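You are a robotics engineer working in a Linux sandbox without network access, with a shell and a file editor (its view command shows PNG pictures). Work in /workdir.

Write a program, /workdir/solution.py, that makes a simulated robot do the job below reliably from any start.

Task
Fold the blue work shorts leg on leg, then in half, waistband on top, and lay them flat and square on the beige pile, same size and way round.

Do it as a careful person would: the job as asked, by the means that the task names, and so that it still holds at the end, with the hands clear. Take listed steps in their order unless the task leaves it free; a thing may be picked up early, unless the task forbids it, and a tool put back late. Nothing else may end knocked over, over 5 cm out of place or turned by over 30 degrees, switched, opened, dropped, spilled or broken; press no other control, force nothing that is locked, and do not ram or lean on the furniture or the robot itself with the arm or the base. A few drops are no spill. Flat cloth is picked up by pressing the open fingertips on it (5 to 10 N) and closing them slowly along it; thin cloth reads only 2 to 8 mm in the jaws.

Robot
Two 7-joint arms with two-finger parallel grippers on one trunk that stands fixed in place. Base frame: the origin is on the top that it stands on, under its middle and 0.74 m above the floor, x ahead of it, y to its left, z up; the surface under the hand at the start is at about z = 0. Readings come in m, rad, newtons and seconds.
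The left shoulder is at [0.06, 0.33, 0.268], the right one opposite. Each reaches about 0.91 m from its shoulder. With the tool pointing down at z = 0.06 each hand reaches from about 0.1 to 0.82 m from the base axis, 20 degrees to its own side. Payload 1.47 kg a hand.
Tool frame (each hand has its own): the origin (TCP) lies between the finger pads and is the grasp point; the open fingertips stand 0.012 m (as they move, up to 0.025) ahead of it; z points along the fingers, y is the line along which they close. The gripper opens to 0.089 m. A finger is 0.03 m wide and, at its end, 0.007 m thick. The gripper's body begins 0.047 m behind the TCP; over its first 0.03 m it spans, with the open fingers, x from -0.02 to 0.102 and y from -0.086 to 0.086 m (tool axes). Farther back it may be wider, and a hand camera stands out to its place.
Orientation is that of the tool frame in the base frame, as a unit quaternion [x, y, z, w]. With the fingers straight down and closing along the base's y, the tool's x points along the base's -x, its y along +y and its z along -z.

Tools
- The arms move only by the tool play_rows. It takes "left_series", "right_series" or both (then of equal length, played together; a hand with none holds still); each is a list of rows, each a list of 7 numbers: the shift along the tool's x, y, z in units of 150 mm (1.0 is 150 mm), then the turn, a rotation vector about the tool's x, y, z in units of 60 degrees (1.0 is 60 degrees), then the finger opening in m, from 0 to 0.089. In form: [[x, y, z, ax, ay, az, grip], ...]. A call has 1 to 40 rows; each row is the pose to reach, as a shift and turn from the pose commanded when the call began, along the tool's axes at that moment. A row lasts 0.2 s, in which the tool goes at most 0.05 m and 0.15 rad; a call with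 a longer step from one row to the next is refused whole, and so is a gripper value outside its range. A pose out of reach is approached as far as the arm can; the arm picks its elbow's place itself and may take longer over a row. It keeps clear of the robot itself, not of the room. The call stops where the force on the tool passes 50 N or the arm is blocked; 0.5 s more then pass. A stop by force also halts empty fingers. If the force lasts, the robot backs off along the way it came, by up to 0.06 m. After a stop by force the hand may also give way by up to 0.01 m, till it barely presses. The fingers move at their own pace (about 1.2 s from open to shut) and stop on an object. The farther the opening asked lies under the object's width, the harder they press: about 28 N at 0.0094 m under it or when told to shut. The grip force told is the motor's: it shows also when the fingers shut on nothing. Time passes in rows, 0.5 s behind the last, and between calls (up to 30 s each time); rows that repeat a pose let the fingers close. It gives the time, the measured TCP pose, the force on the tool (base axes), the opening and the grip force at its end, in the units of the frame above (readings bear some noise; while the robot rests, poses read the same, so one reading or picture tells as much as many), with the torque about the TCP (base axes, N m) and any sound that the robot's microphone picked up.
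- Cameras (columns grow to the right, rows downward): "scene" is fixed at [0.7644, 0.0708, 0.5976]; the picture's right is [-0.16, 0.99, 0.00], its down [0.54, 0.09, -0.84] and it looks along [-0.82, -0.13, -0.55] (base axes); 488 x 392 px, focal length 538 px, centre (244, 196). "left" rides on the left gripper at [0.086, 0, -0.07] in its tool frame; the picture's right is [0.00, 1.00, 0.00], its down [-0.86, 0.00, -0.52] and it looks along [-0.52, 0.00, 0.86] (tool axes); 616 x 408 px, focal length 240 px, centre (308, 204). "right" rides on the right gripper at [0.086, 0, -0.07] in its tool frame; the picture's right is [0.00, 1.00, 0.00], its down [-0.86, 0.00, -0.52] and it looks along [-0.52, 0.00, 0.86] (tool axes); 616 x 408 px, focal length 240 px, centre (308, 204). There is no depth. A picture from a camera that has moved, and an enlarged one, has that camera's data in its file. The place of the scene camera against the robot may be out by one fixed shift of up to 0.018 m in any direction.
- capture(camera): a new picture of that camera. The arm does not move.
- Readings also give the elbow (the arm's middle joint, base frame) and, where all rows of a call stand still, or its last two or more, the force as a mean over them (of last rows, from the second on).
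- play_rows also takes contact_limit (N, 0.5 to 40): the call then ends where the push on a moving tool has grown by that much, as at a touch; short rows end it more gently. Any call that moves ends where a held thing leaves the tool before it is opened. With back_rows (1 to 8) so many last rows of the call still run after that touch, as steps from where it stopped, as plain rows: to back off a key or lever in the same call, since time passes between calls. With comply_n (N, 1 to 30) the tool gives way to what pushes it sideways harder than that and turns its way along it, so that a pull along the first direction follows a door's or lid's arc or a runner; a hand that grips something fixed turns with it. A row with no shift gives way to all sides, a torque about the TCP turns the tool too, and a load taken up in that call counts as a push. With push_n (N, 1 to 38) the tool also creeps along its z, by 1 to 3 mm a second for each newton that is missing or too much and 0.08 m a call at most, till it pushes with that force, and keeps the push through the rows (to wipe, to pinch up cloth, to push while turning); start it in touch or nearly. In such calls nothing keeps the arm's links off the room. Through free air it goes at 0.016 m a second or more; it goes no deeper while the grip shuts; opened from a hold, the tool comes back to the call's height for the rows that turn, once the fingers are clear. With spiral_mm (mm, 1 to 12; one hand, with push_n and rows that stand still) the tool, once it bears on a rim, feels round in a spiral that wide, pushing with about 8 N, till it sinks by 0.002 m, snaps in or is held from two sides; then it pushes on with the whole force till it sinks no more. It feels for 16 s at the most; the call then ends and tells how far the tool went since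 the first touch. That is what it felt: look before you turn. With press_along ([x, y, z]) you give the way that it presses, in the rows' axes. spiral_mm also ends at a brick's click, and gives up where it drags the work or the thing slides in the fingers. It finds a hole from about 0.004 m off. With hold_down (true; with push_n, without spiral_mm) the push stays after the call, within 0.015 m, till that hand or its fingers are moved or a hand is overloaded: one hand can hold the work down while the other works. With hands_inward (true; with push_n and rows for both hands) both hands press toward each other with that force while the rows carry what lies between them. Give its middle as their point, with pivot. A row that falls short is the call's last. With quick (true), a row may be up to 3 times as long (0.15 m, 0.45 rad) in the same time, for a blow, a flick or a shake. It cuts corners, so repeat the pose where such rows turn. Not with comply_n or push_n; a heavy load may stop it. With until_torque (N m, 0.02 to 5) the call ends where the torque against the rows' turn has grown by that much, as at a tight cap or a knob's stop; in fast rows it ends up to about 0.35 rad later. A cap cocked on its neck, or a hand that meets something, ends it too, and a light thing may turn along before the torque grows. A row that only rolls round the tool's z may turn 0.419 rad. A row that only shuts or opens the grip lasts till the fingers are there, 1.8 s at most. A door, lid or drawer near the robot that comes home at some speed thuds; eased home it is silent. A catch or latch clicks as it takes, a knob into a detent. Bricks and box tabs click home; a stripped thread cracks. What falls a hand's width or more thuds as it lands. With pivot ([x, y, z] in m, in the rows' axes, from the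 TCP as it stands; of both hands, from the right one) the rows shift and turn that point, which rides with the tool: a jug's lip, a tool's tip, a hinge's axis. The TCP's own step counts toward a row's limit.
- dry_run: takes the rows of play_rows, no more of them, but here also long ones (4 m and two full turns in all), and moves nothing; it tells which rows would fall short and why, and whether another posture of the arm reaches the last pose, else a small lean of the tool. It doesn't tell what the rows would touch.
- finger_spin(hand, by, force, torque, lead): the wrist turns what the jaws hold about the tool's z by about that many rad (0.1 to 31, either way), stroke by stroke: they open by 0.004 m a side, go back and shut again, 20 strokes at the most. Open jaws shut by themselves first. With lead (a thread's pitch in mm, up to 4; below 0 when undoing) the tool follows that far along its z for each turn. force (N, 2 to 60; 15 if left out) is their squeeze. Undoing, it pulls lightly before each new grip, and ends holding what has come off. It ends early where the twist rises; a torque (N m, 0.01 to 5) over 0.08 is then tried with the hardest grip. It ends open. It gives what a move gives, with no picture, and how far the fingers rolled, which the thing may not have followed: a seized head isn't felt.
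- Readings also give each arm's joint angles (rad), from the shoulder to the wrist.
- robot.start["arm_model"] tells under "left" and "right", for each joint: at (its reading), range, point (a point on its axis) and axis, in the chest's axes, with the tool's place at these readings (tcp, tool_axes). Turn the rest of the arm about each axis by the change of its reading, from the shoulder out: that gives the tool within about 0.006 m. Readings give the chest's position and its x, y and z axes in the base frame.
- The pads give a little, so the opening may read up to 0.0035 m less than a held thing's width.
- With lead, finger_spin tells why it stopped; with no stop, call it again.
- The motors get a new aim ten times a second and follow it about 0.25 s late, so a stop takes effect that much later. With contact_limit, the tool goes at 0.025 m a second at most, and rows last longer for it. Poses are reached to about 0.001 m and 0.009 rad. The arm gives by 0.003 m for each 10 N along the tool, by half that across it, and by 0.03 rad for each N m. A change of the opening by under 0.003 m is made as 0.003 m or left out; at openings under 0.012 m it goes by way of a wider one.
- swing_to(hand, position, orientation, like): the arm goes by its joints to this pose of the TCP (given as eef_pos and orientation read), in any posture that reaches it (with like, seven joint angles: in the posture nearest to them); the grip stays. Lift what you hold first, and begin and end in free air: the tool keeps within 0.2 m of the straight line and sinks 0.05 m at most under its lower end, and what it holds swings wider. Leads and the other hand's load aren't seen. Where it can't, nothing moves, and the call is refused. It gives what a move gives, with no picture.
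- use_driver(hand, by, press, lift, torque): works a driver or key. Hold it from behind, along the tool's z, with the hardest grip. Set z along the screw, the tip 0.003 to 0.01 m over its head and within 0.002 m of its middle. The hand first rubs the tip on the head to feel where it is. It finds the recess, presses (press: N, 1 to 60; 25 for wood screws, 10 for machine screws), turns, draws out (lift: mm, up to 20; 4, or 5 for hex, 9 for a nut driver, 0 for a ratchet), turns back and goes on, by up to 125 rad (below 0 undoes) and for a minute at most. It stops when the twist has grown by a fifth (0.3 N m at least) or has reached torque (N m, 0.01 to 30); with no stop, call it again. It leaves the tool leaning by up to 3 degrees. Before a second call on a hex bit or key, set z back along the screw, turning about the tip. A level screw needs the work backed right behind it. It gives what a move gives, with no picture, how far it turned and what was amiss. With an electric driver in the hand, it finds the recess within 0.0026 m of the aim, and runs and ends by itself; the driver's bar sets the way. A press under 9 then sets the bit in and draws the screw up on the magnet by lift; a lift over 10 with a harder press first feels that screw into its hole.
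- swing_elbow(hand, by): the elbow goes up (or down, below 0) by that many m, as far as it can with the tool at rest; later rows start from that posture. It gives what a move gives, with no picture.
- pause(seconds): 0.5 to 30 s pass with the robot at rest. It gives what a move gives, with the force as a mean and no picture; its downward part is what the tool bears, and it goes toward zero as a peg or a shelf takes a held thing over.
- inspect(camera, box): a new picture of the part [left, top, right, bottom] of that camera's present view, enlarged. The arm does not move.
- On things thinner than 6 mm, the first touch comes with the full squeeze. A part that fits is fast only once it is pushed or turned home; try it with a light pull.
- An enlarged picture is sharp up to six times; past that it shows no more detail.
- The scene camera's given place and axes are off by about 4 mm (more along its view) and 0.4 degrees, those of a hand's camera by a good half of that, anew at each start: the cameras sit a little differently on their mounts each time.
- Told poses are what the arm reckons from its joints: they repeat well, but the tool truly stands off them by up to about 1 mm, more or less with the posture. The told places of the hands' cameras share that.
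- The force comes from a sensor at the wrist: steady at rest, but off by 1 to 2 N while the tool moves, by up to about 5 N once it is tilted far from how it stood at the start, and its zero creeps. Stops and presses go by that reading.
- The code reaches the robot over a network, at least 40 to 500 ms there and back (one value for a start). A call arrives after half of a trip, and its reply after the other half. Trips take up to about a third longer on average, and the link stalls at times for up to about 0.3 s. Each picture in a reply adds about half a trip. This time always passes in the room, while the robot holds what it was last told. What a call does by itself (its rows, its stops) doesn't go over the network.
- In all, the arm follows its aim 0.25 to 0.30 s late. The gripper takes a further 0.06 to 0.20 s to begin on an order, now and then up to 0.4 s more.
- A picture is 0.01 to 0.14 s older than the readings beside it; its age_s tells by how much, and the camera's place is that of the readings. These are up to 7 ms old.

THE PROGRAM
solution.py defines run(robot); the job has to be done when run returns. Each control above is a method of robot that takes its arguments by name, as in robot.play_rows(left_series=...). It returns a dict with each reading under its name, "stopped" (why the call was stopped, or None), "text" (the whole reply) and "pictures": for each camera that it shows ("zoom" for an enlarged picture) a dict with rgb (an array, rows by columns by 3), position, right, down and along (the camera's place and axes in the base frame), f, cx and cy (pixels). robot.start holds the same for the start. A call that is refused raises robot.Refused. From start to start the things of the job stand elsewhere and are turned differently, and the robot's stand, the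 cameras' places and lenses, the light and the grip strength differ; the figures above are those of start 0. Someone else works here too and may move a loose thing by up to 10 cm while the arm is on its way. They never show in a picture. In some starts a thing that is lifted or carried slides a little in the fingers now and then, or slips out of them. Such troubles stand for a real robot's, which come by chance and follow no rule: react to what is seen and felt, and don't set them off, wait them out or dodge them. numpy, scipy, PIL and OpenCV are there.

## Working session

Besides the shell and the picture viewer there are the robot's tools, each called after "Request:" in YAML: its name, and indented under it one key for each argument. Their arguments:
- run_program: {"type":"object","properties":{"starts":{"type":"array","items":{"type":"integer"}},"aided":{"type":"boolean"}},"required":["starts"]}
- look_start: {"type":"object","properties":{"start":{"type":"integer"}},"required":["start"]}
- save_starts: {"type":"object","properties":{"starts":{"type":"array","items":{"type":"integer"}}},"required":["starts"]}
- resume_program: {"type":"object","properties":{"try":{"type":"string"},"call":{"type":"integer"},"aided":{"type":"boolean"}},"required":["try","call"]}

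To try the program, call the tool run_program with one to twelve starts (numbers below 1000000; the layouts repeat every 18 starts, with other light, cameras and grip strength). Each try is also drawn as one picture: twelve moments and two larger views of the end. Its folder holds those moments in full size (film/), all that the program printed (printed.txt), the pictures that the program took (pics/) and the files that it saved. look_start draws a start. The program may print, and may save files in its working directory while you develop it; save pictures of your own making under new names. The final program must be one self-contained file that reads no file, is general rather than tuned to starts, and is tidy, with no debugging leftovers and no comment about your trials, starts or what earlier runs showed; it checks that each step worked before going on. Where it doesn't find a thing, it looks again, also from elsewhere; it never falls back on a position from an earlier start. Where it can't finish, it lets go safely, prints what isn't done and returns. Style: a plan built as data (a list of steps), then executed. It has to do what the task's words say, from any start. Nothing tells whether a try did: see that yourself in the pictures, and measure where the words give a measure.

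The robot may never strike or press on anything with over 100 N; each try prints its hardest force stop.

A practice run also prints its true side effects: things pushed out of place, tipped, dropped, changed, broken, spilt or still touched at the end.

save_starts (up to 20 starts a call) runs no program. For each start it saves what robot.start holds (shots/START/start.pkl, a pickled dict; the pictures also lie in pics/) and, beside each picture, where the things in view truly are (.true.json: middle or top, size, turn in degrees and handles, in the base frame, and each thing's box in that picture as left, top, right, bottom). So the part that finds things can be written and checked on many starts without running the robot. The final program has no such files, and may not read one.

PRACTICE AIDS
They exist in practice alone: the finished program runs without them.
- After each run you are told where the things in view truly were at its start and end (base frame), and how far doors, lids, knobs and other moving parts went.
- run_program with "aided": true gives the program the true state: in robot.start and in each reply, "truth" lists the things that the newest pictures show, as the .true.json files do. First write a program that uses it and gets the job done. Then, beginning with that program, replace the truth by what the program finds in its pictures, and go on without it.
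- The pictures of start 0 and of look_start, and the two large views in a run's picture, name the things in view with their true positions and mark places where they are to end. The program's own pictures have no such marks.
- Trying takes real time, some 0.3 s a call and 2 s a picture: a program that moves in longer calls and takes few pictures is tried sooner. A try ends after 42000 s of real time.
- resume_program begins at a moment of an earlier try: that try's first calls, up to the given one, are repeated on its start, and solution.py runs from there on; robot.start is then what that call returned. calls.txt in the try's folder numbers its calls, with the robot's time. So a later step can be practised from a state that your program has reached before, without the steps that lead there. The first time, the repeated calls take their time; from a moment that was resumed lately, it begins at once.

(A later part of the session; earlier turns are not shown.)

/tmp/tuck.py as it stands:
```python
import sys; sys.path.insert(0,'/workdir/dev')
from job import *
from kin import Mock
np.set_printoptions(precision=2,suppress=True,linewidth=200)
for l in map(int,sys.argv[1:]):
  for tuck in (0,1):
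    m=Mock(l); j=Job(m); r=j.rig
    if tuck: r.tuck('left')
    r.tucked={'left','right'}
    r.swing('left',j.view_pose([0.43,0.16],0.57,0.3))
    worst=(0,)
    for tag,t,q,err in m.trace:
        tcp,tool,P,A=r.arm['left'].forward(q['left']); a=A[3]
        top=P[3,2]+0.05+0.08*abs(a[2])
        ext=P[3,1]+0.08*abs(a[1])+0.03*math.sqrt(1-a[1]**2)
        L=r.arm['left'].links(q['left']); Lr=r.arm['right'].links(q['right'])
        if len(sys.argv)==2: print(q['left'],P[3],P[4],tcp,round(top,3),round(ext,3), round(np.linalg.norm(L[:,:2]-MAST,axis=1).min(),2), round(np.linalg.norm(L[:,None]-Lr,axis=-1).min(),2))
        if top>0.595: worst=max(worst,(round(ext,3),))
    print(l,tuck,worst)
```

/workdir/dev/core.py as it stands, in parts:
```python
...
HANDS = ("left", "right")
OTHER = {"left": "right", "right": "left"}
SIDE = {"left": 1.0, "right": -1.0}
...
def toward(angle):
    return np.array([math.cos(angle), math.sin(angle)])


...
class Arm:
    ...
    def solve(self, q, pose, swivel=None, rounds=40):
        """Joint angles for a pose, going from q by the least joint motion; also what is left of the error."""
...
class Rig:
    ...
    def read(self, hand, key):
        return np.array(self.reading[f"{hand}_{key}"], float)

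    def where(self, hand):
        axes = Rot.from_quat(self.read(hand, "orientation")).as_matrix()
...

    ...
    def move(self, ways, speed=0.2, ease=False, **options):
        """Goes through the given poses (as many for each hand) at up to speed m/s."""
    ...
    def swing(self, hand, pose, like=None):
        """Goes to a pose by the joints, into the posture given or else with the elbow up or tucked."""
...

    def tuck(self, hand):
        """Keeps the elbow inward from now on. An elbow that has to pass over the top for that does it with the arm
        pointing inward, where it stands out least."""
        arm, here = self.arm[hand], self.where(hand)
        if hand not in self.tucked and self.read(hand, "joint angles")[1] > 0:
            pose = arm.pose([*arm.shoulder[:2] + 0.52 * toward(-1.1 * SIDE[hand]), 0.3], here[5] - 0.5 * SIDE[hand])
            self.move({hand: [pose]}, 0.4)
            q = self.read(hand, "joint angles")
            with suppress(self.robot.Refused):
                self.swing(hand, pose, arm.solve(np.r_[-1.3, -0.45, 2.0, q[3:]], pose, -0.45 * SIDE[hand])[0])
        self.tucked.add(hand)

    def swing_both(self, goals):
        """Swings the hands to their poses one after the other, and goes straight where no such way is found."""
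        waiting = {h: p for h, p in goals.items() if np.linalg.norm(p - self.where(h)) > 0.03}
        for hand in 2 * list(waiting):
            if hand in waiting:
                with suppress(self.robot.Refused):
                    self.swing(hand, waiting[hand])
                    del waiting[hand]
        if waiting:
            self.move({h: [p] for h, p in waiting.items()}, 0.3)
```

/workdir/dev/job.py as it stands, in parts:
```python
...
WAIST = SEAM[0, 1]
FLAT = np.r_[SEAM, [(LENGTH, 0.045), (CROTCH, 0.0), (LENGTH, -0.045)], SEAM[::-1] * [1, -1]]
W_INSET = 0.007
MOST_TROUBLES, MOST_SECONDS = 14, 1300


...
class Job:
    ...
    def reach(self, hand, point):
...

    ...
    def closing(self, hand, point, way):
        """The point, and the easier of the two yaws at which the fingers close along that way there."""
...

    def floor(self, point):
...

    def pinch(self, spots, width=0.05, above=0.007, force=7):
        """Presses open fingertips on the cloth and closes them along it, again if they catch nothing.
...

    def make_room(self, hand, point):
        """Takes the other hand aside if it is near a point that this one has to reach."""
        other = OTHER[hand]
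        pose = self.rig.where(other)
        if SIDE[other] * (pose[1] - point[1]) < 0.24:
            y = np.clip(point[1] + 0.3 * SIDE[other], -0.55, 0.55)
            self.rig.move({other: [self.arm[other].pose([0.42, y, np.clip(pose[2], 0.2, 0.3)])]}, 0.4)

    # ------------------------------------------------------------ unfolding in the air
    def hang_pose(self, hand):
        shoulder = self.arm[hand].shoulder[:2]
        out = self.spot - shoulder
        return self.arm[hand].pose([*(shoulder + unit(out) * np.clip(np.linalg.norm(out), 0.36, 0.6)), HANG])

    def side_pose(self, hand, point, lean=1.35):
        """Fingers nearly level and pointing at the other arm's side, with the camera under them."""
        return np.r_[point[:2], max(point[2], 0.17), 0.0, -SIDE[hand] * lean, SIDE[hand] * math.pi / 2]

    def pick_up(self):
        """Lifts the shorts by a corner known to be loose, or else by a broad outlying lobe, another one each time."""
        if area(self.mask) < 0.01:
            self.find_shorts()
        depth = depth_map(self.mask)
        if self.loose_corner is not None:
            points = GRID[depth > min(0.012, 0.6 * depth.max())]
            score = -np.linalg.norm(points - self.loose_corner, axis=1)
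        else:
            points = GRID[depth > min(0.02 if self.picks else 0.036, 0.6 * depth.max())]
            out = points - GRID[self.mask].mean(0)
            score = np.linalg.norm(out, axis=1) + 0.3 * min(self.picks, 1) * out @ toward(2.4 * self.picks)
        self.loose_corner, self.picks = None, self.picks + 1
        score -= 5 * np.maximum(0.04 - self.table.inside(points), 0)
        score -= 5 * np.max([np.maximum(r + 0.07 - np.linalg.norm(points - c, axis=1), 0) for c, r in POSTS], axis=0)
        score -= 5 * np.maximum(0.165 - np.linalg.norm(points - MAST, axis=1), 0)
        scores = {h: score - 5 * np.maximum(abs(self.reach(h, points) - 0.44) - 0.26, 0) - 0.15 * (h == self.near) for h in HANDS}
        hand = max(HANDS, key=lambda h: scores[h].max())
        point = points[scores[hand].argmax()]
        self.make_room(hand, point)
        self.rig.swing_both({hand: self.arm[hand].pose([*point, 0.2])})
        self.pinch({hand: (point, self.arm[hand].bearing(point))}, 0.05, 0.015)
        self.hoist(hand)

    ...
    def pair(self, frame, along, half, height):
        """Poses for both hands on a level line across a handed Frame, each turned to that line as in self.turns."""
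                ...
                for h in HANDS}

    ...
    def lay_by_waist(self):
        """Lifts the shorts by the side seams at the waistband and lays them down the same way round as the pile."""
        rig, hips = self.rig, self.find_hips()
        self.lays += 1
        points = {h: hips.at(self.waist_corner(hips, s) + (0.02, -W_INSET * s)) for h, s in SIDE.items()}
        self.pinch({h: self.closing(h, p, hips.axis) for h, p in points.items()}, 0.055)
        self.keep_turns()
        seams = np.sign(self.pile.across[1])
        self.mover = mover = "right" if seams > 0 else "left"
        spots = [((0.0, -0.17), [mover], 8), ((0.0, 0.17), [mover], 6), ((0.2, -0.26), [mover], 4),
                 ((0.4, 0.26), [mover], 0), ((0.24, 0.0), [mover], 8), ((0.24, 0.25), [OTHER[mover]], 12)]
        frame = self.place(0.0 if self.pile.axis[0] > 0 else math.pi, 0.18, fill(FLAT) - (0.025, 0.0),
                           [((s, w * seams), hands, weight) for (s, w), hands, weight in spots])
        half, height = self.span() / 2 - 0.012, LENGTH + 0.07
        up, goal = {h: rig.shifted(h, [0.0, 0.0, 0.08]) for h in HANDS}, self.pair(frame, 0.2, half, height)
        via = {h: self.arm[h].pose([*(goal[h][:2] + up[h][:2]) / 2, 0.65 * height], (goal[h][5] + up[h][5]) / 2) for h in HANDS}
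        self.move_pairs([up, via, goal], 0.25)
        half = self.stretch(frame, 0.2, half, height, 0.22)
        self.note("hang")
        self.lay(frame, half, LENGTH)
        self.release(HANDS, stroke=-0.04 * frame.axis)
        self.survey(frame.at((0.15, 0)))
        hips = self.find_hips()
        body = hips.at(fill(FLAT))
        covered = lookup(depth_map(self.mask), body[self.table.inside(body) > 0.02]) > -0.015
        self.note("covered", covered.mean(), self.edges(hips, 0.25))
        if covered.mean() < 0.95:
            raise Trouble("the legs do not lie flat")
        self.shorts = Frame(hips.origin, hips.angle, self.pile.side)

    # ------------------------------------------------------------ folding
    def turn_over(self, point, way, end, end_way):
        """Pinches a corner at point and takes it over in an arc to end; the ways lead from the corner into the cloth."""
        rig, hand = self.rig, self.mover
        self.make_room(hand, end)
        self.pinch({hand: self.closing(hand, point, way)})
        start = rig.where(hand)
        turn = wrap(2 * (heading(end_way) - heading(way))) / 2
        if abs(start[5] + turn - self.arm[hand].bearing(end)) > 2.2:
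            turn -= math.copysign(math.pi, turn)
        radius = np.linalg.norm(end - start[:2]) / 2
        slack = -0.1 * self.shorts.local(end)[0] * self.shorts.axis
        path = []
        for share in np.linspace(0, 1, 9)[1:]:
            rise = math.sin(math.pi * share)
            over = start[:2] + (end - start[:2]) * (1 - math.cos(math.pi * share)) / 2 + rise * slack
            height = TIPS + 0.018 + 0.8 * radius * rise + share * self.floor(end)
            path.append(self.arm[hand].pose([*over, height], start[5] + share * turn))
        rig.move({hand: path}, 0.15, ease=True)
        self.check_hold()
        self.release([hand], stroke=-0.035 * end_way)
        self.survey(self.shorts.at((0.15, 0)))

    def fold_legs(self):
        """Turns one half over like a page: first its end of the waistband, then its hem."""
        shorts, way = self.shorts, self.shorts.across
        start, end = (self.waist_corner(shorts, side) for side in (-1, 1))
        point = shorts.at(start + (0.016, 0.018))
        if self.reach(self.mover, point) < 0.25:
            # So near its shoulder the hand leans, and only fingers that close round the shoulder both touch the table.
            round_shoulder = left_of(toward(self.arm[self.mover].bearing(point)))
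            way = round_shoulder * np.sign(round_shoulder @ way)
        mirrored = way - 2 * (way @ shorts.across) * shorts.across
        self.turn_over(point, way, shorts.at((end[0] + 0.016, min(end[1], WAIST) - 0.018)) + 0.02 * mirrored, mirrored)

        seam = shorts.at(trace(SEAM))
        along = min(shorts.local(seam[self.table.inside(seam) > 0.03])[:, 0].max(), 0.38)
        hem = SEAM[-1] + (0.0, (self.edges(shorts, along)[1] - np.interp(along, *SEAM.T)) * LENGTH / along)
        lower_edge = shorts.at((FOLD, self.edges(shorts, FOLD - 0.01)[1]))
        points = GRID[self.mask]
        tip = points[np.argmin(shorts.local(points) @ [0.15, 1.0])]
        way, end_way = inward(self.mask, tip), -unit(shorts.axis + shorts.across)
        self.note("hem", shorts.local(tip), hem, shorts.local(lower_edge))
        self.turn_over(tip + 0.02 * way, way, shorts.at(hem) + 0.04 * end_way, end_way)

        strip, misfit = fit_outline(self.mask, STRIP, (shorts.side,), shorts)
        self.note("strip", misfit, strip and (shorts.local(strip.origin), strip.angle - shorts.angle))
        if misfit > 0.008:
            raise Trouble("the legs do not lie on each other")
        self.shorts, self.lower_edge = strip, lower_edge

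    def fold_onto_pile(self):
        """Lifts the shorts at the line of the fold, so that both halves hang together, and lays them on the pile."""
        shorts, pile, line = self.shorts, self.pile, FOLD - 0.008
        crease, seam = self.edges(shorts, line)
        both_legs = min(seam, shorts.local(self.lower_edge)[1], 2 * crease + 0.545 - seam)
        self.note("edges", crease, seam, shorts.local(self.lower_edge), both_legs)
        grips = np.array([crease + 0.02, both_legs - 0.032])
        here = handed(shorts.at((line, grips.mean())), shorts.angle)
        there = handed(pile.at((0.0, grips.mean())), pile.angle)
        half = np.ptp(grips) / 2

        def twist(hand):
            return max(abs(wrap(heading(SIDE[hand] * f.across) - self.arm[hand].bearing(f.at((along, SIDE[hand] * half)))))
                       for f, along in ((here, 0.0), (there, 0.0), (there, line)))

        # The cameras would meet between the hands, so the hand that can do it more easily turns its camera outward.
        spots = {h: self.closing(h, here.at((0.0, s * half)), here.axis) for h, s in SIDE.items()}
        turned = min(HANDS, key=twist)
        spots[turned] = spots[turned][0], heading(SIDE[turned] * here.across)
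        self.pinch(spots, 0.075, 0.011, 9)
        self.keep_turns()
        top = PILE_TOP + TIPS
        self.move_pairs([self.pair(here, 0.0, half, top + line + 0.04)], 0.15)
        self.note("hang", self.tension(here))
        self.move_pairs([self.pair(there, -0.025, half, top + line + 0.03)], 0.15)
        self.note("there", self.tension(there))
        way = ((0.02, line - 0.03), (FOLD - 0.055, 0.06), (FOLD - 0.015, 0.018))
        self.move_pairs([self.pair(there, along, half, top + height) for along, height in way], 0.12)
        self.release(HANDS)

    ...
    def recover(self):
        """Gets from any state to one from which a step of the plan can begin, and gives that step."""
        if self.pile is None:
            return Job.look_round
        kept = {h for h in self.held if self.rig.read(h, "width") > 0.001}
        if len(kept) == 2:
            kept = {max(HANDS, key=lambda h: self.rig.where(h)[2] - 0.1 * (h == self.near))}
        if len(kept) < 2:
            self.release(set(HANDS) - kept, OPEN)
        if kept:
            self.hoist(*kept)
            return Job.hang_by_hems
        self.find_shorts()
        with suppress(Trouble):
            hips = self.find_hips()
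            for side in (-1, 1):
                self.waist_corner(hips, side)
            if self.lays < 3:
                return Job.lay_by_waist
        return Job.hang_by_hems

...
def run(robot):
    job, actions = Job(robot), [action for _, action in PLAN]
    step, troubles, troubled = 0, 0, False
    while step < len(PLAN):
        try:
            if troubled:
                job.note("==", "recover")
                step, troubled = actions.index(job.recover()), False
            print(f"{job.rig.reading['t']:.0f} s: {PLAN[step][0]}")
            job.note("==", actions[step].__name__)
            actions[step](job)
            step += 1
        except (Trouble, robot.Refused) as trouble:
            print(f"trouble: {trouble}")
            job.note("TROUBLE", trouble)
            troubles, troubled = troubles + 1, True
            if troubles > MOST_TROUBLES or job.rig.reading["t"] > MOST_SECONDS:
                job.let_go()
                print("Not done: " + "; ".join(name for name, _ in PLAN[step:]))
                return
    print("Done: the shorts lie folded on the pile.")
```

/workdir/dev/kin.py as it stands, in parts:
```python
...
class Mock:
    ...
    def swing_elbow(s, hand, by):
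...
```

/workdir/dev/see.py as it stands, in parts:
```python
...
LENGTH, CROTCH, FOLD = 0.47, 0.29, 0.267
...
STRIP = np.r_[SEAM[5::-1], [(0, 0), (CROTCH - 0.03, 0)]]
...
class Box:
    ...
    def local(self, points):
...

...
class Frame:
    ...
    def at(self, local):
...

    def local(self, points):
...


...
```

```bash
cd /workdir; grep -l "hardest press" runs/01[3-6]*/log.txt; python3 - <<'E'
import re
p='/workdir/dev/core.py'; s=open(p).read()
old=s[s.index("    def tuck(self, hand):"):s.index("    def swing_both")]
new='''    def make_room(self, hand, point):
        """Takes the other hand aside if it is near a point that this one has to reach."""
        other = OTHER[hand]
        pose = self.where(other)
        if SIDE[other] * (pose[1] - point[1]) < 0.24:
            y = np.clip(point[1] + 0.3 * SIDE[other], -0.55, 0.55)
            self.move({other: [self.arm[other].pose([0.42, y, np.clip(pose[2], 0.2, 0.3)])]}, 0.4)

    def tuck(self, hand):
        """Keeps the elbow inward from now on. An elbow that has to pass over the top for that does it with the arm
        pointing inward, where it stands out least."""
        arm, here = self.arm[hand], self.where(hand)
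        if hand not in self.tucked and self.read(hand, "joint angles")[1] > -0.2:
            pose = arm.pose([*arm.shoulder[:2] + 0.52 * toward(-1.1 * SIDE[hand]), 0.3], here[5] - 0.5 * SIDE[hand])
            self.make_room(hand, pose)
            self.move({hand: [pose]}, 0.4)
            q = self.read(hand, "joint angles")
            with suppress(self.robot.Refused):
                self.swing(hand, pose, arm.solve(np.r_[-1.3, -0.45, 2.0, q[3:]], pose, -0.45 * SIDE[hand])[0])
        self.tucked.add(hand)

    def duck(self):
        """Lowers the elbow of an arm that was blocked, which takes it off what it met."""
        for hand in HANDS:
            if f"({hand} hand): the arm was blocked" in (self.reading.get("stopped") or ""):
                with suppress(self.robot.Refused):
                    self.reading = self.robot.swing_elbow(hand=hand, by=-0.05)

'''
s=s.replace(old,new); open(p,'w').write(s)

p='/workdir/dev/job.py'; s=open(p).read()
a=s.index("    def make_room(self"); b=s.index("    # ------------------------------------------------------------ unfolding in the air")
s=s[:a]+s[b:]
s=s.replace("self.make_room(","self.rig.make_room(").replace("        self.rig.make_room(hand, end)\n","        rig.make_room(hand, end)\n")
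s=s.replace('''        if self.pile is None:
            return Job.look_round''','''        self.rig.duck()
        if self.pile is None:
            return Job.look_round''')
s=s.replace("troubles, troubled = troubles + 1, True","troubles, troubled = troubles + (5 if \"blocked\" in str(trouble) else 1), True")
s=s.replace("if covered.mean() < 0.95:","if covered.mean() < 0.965 - 0.015 * self.lays:")
# page turns
s=s.replace("def turn_over(self, point, way, end, end_way):","def turn_over(self, point, way, end, end_way, width=0.05, stroke=0.035):")
s=s.replace("self.pinch({hand: self.closing(hand, point, way)})","self.pinch({hand: self.closing(hand, point, way)}, width)")
s=s.replace("share * self.floor(end)\n","share * self.floor(end - (stroke + 0.01) * end_way)\n")
s=s.replace("stroke=-0.035 * end_way","stroke=-stroke * end_way")
s=s.replace("point = shorts.at(start + (0.016, 0.018))","point = shorts.at(start + (0.016, W_TURN[0]))")
s=s.replace("self.turn_over(point, way, shorts.at((end[0] + 0.016, min(end[1], WAIST) - 0.018)) + 0.02 * mirrored, mirrored)",
 "self.turn_over(point, way, shorts.at((start[0] + 0.011, min(end[1], WAIST) - W_TURN[0])) + W_TURN[1] * mirrored, mirrored, *W_TURN[2:])")
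s=s.replace("W_INSET = 0.007\n","W_INSET = 0.007\nW_TURN = (0.018, 0.02, 0.05, 0.035)\n")
s=s.replace("shorts.at(hem) + 0.04 * end_way, end_way)","shorts.at(hem - (0.032, 0.017)), end_way)")
s=s.replace("""        self.shorts, self.lower_edge = strip, lower_edge
""","""        if abs(shorts.local(strip.at(STRIP)) - STRIP).max() > 0.025:
            self.shorts = strip
        self.lower_edge = lower_edge
""")
s=s.replace("self.shorts, self.pile, FOLD - 0.008","self.shorts, self.pile, FOLD - 0.004")
s=s.replace("self.pair(there, -0.025, half, top + line + 0.03)","self.pair(there, -0.035, half, top + line + 0.03)")
s=s.replace("way = ((0.02, line - 0.03), (FOLD - 0.055, 0.06), (FOLD - 0.015, 0.018))","way = ((0.01, line - 0.03), (FOLD - 0.07, 0.06), (FOLD - 0.03, 0.018))")
open(p,'w').write(s)
E
python3 /tmp/tuck.py 169 61 79 65 10 162 164 1 2 178 16; python3 /tmp/tuck.py 169 | tail -32;  python3 /tmp/tuck.py 1 | tail -32
```

```text
runs/013_start151/log.txt
runs/016_start169/log.txt
169 0 (np.float64(0.416),)
169 1 (np.float64(0.358),)
61 0 (np.float64(0.415),)
61 1 (np.float64(0.356),)
79 0 (np.float64(0.408),)
79 1 (np.float64(0.356),)
65 0 (np.float64(0.408),)
65 1 (np.float64(0.356),)
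10 0 (np.float64(0.413),)
10 1 (np.float64(0.363),)
162 0 (np.float64(0.441),)
162 1 (np.float64(0.441),)
164 0 (np.float64(0.453),)
164 1 (np.float64(0.453),)
1 0 (np.float64(0.417),)
1 1 (np.float64(0.407),)
2 0 (np.float64(0.405),)
2 1 (np.float64(0.386),)
178 0 (np.float64(0.391),)
178 1 (np.float64(0.383),)
16 0 (np.float64(0.445),)
16 1 (np.float64(0.445),)
[ 0.39 -0.32  0.27  1.8   0.11  1.52 -1.23] [0.01 0.33 0.56] [0.28 0.13 0.67] [0.36 0.05 0.43] 0.619 0.416 0.28 0.44
[ 0.27 -0.38  0.31  1.81  0.13  1.52 -1.  ] [-0.    0.33  0.56] [0.27 0.14 0.68] [0.36 0.08 0.45] 0.618 0.415 0.28 0.45
[ 0.16 -0.44  0.35  1.83  0.16  1.53 -0.76] [-0.02  0.32  0.55] [0.26 0.16 0.68] [0.37 0.1  0.46] 0.616 0.409 0.28 0.47
[ 0.05 -0.5   0.39  1.84  0.18  1.54 -0.52] [-0.04  0.31  0.55] [0.25 0.17 0.69] [0.37 0.11 0.47] 0.613 0.4 0.27 0.48
[-0.07 -0.55  0.43  1.85  0.21  1.54 -0.28] [-0.05  0.3   0.54] [0.24 0.17 0.69] [0.37 0.13 0.47] 0.61 0.386 0.26 0.47
[-0.18 -0.61  0.47  1.87  0.24  1.55 -0.04] [-0.06  0.28  0.53] [0.23 0.18 0.69] [0.37 0.15 0.48] 0.606 0.368 0.25 0.47
[-0.3  -0.67  0.51  1.88  0.26  1.56  0.2 ] [-0.07  0.26  0.53] [0.22 0.18 0.69] [0.37 0.16 0.48] 0.6 0.348 0.24 0.45
169 0 (np.float64(0.416),)
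[ 0.88 -0.02  0.13  1.73  0.    1.43 -2.3 ] [0.08 0.29 0.56] [ 0.27 -0.01  0.59] [ 0.31 -0.07  0.34] 0.612 0.358 0.24 0.31
[ 0.9   0.06  0.16  1.71 -0.01  1.38 -2.41] [0.1  0.27 0.56] [ 0.27 -0.04  0.57] [ 0.3  -0.1   0.32] 0.608 0.336 0.23 0.29
[ 0.93  0.14  0.19  1.66 -0.03  1.34 -2.52] [0.11 0.25 0.55] [ 0.26 -0.07  0.55] [ 0.3  -0.13  0.3 ] 0.603 0.312 0.23 0.27
[ 0.74  0.09  0.35  1.66  0.01  1.34 -2.55] [0.1  0.27 0.56] [ 0.27 -0.04  0.57] [ 0.3  -0.13  0.33] 0.608 0.329 0.23 0.27
[ 0.55  0.04  0.51  1.66  0.05  1.35 -2.58] [0.09 0.28 0.56] [ 0.26 -0.03  0.59] [ 0.3  -0.12  0.36] 0.611 0.343 0.24 0.28
[ 0.36 -0.02  0.68  1.66  0.1   1.36 -2.61] [0.08 0.29 0.56] [ 0.26 -0.01  0.61] [ 0.3  -0.12  0.38] 0.613 0.352 0.23 0.28
[ 0.18 -0.07  0.84  1.66  0.14  1.36 -2.64] [0.07 0.29 0.56] [ 0.25 -0.01  0.63] [ 0.29 -0.12  0.4 ] 0.617 0.356 0.23 0.28
[-0.01 -0.12  1.01  1.66  0.18  1.37 -2.67] [0.05 0.29 0.56] [ 0.23 -0.01  0.63] [ 0.29 -0.12  0.4 ] 0.621 0.354 0.21 0.27
[-0.2  -0.18  1.17  1.66  0.22  1.38 -2.7 ] [0.04 0.28 0.56] [ 0.22 -0.01  0.63] [ 0.28 -0.12  0.4 ] 0.623 0.346 0.2 0.27
[-0.39 -0.23  1.33  1.65  0.26  1.38 -2.73] [0.03 0.26 0.56] [ 0.22 -0.03  0.62] [ 0.28 -0.12  0.39] 0.624 0.332 0.19 0.26
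[-0.57 -0.28  1.5   1.65  0.3   1.39 -2.76] [0.02 0.24 0.55] [ 0.22 -0.04  0.6 ] [ 0.28 -0.13  0.37] 0.623 0.314 0.17 0.25
[-0.76 -0.34  1.66  1.65  0.34  1.39 -2.79] [0.02 0.22 0.54] [ 0.23 -0.06  0.58] [ 0.29 -0.13  0.34] 0.619 0.293 0.17 0.25
[-0.95 -0.39  1.82  1.65  0.38  1.4  -2.81] [0.03 0.2  0.53] [ 0.24 -0.08  0.55] [ 0.3  -0.13  0.3 ] 0.613 0.27 0.16 0.26
[-0.88 -0.42  1.69  1.67  0.37  1.42 -2.51] [0.02 0.2  0.53] [ 0.25 -0.06  0.55] [ 0.32 -0.11  0.31] 0.615 0.273 0.16 0.27
[-0.82 -0.45  1.56  1.7   0.36  1.43 -2.21] [0.01 0.2  0.53] [ 0.26 -0.05  0.56] [ 0.34 -0.08  0.32] 0.617 0.277 0.17 0.29
[-0.75 -0.48  1.43  1.72  0.35  1.45 -1.91] [0.   0.2  0.53] [ 0.26 -0.03  0.58] [ 0.35 -0.05  0.34] 0.618 0.282 0.17 0.31
[-0.69 -0.5   1.3   1.74  0.33  1.46 -1.61] [-0.01  0.21  0.53] [ 0.26 -0.01  0.59] [ 0.36 -0.03  0.36] 0.619 0.288 0.17 0.33
[-0.62 -0.53  1.17  1.77  0.32  1.48 -1.31] [-0.02  0.21  0.53] [0.26 0.02 0.61] [0.37 0.   0.38] 0.618 0.296 0.18 0.35
[-0.56 -0.56  1.04  1.79  0.31  1.49 -1.01] [-0.03  0.22  0.53] [0.26 0.04 0.63] [0.38 0.03 0.4 ] 0.617 0.304 0.18 0.37
[-0.49 -0.59  0.9   1.81  0.3   1.51 -0.71] [-0.04  0.23  0.53] [0.25 0.07 0.64] [0.38 0.06 0.42] 0.615 0.313 0.19 0.39
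[-0.43 -0.62  0.77  1.84  0.29  1.53 -0.4 ] [-0.05  0.24  0.53] [0.25 0.1  0.66] [0.38 0.09 0.44] 0.611 0.324 0.21 0.41
[-0.36 -0.64  0.64  1.86  0.27  1.54 -0.1 ] [-0.06  0.25  0.53] [0.24 0.14 0.68] [0.37 0.13 0.46] 0.607 0.335 0.22 0.43
[-0.3  -0.67  0.51  1.88  0.26  1.56  0.2 ] [-0.07  0.26  0.53] [0.22 0.18 0.69] [0.37 0.16 0.48] 0.6 0.348 0.24 0.45
169 1 (np.float64(0.358),)
[ 0.57 -0.18  0.12  1.96  0.02  1.36 -2.46] [0.06 0.33 0.57] [0.33 0.1  0.57] [0.39 0.06 0.32] 0.617 0.407 0.3 0.39
[ 0.57 -0.18  0.12  1.96  0.02  1.36 -2.46] [0.06 0.33 0.57] [0.33 0.1  0.57] [0.39 0.06 0.32] 0.617 0.407 0.3 0.4
[ 0.57 -0.18  0.12  1.96  0.02  1.36 -2.46] [0.06 0.33 0.57] [0.33 0.1  0.57] [0.39 0.06 0.32] 0.617 0.407 0.3 0.42
[ 0.57 -0.18  0.12  1.96  0.02  1.36 -2.46] [0.06 0.33 0.57] [0.33 0.1  0.57] [0.39 0.06 0.32] 0.617 0.407 0.3 0.43
[ 0.57 -0.18  0.12  1.96  0.02  1.36 -2.46] [0.06 0.33 0.57] [0.33 0.1  0.57] [0.39 0.06 0.32] 0.617 0.407 0.3 0.45
[ 0.57 -0.18  0.12  1.96  0.02  1.36 -2.46] [0.06 0.33 0.57] [0.33 0.1  0.57] [0.39 0.06 0.32] 0.617 0.407 0.3 0.46
[ 0.57 -0.18  0.12  1.96  0.02  1.36 -2.46] [0.06 0.33 0.57] [0.33 0.1  0.57] [0.39 0.06 0.32] 0.617 0.407 0.3 0.48
[ 0.57 -0.18  0.12  1.96  0.02  1.36 -2.46] [0.06 0.33 0.57] [0.33 0.1  0.57] [0.39 0.06 0.32] 0.617 0.407 0.3 0.49
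[ 0.64 -0.11  0.2   1.91  0.02  1.34 -2.48] [0.07 0.31 0.56] [0.31 0.05 0.56] [ 0.36 -0.01  0.32] 0.616 0.386 0.27 0.42
[ 0.71  0.    0.27  1.81 -0.    1.33 -2.49] [0.09 0.29 0.56] [ 0.28 -0.01  0.55] [ 0.33 -0.07  0.31] 0.611 0.355 0.25 0.36
[ 0.79  0.15  0.34  1.66 -0.05  1.34 -2.51] [0.11 0.25 0.55] [ 0.26 -0.06  0.55] [ 0.3  -0.13  0.3 ] 0.604 0.314 0.23 0.3
[ 0.61  0.09  0.49  1.66 -0.01  1.34 -2.54] [0.11 0.27 0.56] [ 0.27 -0.05  0.57] [ 0.3  -0.13  0.33] 0.609 0.33 0.23 0.31
[ 0.44  0.04  0.64  1.66  0.04  1.35 -2.57] [0.1  0.28 0.56] [ 0.26 -0.03  0.59] [ 0.3  -0.12  0.36] 0.611 0.343 0.23 0.32
[ 0.27 -0.01  0.79  1.66  0.08  1.36 -2.6 ] [0.08 0.29 0.56] [ 0.25 -0.02  0.61] [ 0.29 -0.12  0.38] 0.612 0.351 0.23 0.32
[ 0.09 -0.07  0.94  1.66  0.12  1.36 -2.63] [0.07 0.29 0.56] [ 0.24 -0.01  0.62] [ 0.29 -0.12  0.39] 0.617 0.354 0.22 0.32
[-0.08 -0.12  1.08  1.66  0.17  1.37 -2.66] [0.05 0.28 0.56] [ 0.23 -0.01  0.63] [ 0.29 -0.12  0.4 ] 0.62 0.351 0.21 0.32
[-0.26 -0.18  1.23  1.66  0.21  1.38 -2.69] [0.04 0.27 0.56] [ 0.22 -0.02  0.63] [ 0.28 -0.12  0.4 ] 0.623 0.343 0.2 0.32
[-0.43 -0.23  1.38  1.65  0.25  1.38 -2.72] [0.03 0.26 0.56] [ 0.22 -0.03  0.62] [ 0.28 -0.12  0.39] 0.623 0.33 0.18 0.31
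[-0.6  -0.28  1.53  1.65  0.3   1.39 -2.75] [0.02 0.24 0.55] [ 0.22 -0.04  0.6 ] [ 0.28 -0.13  0.36] 0.622 0.312 0.17 0.31
[-0.78 -0.34  1.68  1.65  0.34  1.4  -2.79] [0.02 0.22 0.54] [ 0.23 -0.06  0.58] [ 0.29 -0.13  0.34] 0.619 0.292 0.17 0.3
[-0.95 -0.39  1.82  1.65  0.38  1.4  -2.82] [0.03 0.2  0.53] [ 0.24 -0.08  0.55] [ 0.3  -0.13  0.3 ] 0.613 0.27 0.16 0.3
[-0.88 -0.42  1.69  1.67  0.37  1.42 -2.51] [0.02 0.2  0.53] [ 0.25 -0.06  0.55] [ 0.32 -0.11  0.31] 0.615 0.273 0.16 0.32
[-0.82 -0.45  1.56  1.7   0.36  1.43 -2.21] [0.01 0.2  0.53] [ 0.26 -0.05  0.56] [ 0.34 -0.08  0.32] 0.617 0.277 0.17 0.34
[-0.75 -0.48  1.43  1.72  0.35  1.45 -1.91] [0.   0.2  0.53] [ 0.26 -0.03  0.58] [ 0.35 -0.05  0.34] 0.618 0.282 0.17 0.36
[-0.69 -0.5   1.3   1.74  0.33  1.46 -1.61] [-0.01  0.21  0.53] [ 0.26 -0.01  0.59] [ 0.36 -0.03  0.36] 0.619 0.289 0.17 0.39
[-0.62 -0.53  1.17  1.77  0.32  1.48 -1.31] [-0.02  0.21  0.53] [0.26 0.02 0.61] [0.37 0.   0.38] 0.618 0.296 0.18 0.42
[-0.56 -0.56  1.04  1.79  0.31  1.5  -1.01] [-0.03  0.22  0.53] [0.26 0.04 0.63] [0.38 0.03 0.4 ] 0.617 0.304 0.18 0.45
[-0.49 -0.59  0.9   1.81  0.3   1.51 -0.7 ] [-0.04  0.23  0.53] [0.25 0.07 0.64] [0.38 0.06 0.42] 0.615 0.314 0.19 0.48
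[-0.43 -0.62  0.77  1.84  0.29  1.53 -0.4 ] [-0.05  0.24  0.53] [0.25 0.1  0.66] [0.38 0.09 0.44] 0.611 0.324 0.21 0.51
[-0.36 -0.64  0.64  1.86  0.27  1.54 -0.1 ] [-0.06  0.25  0.53] [0.24 0.14 0.68] [0.37 0.13 0.46] 0.606 0.336 0.22 0.55
[-0.3  -0.67  0.51  1.88  0.26  1.56  0.2 ] [-0.07  0.26  0.53] [0.22 0.18 0.69] [0.37 0.16 0.48] 0.6 0.348 0.24 0.58
1 1 (np.float64(0.407),)
```

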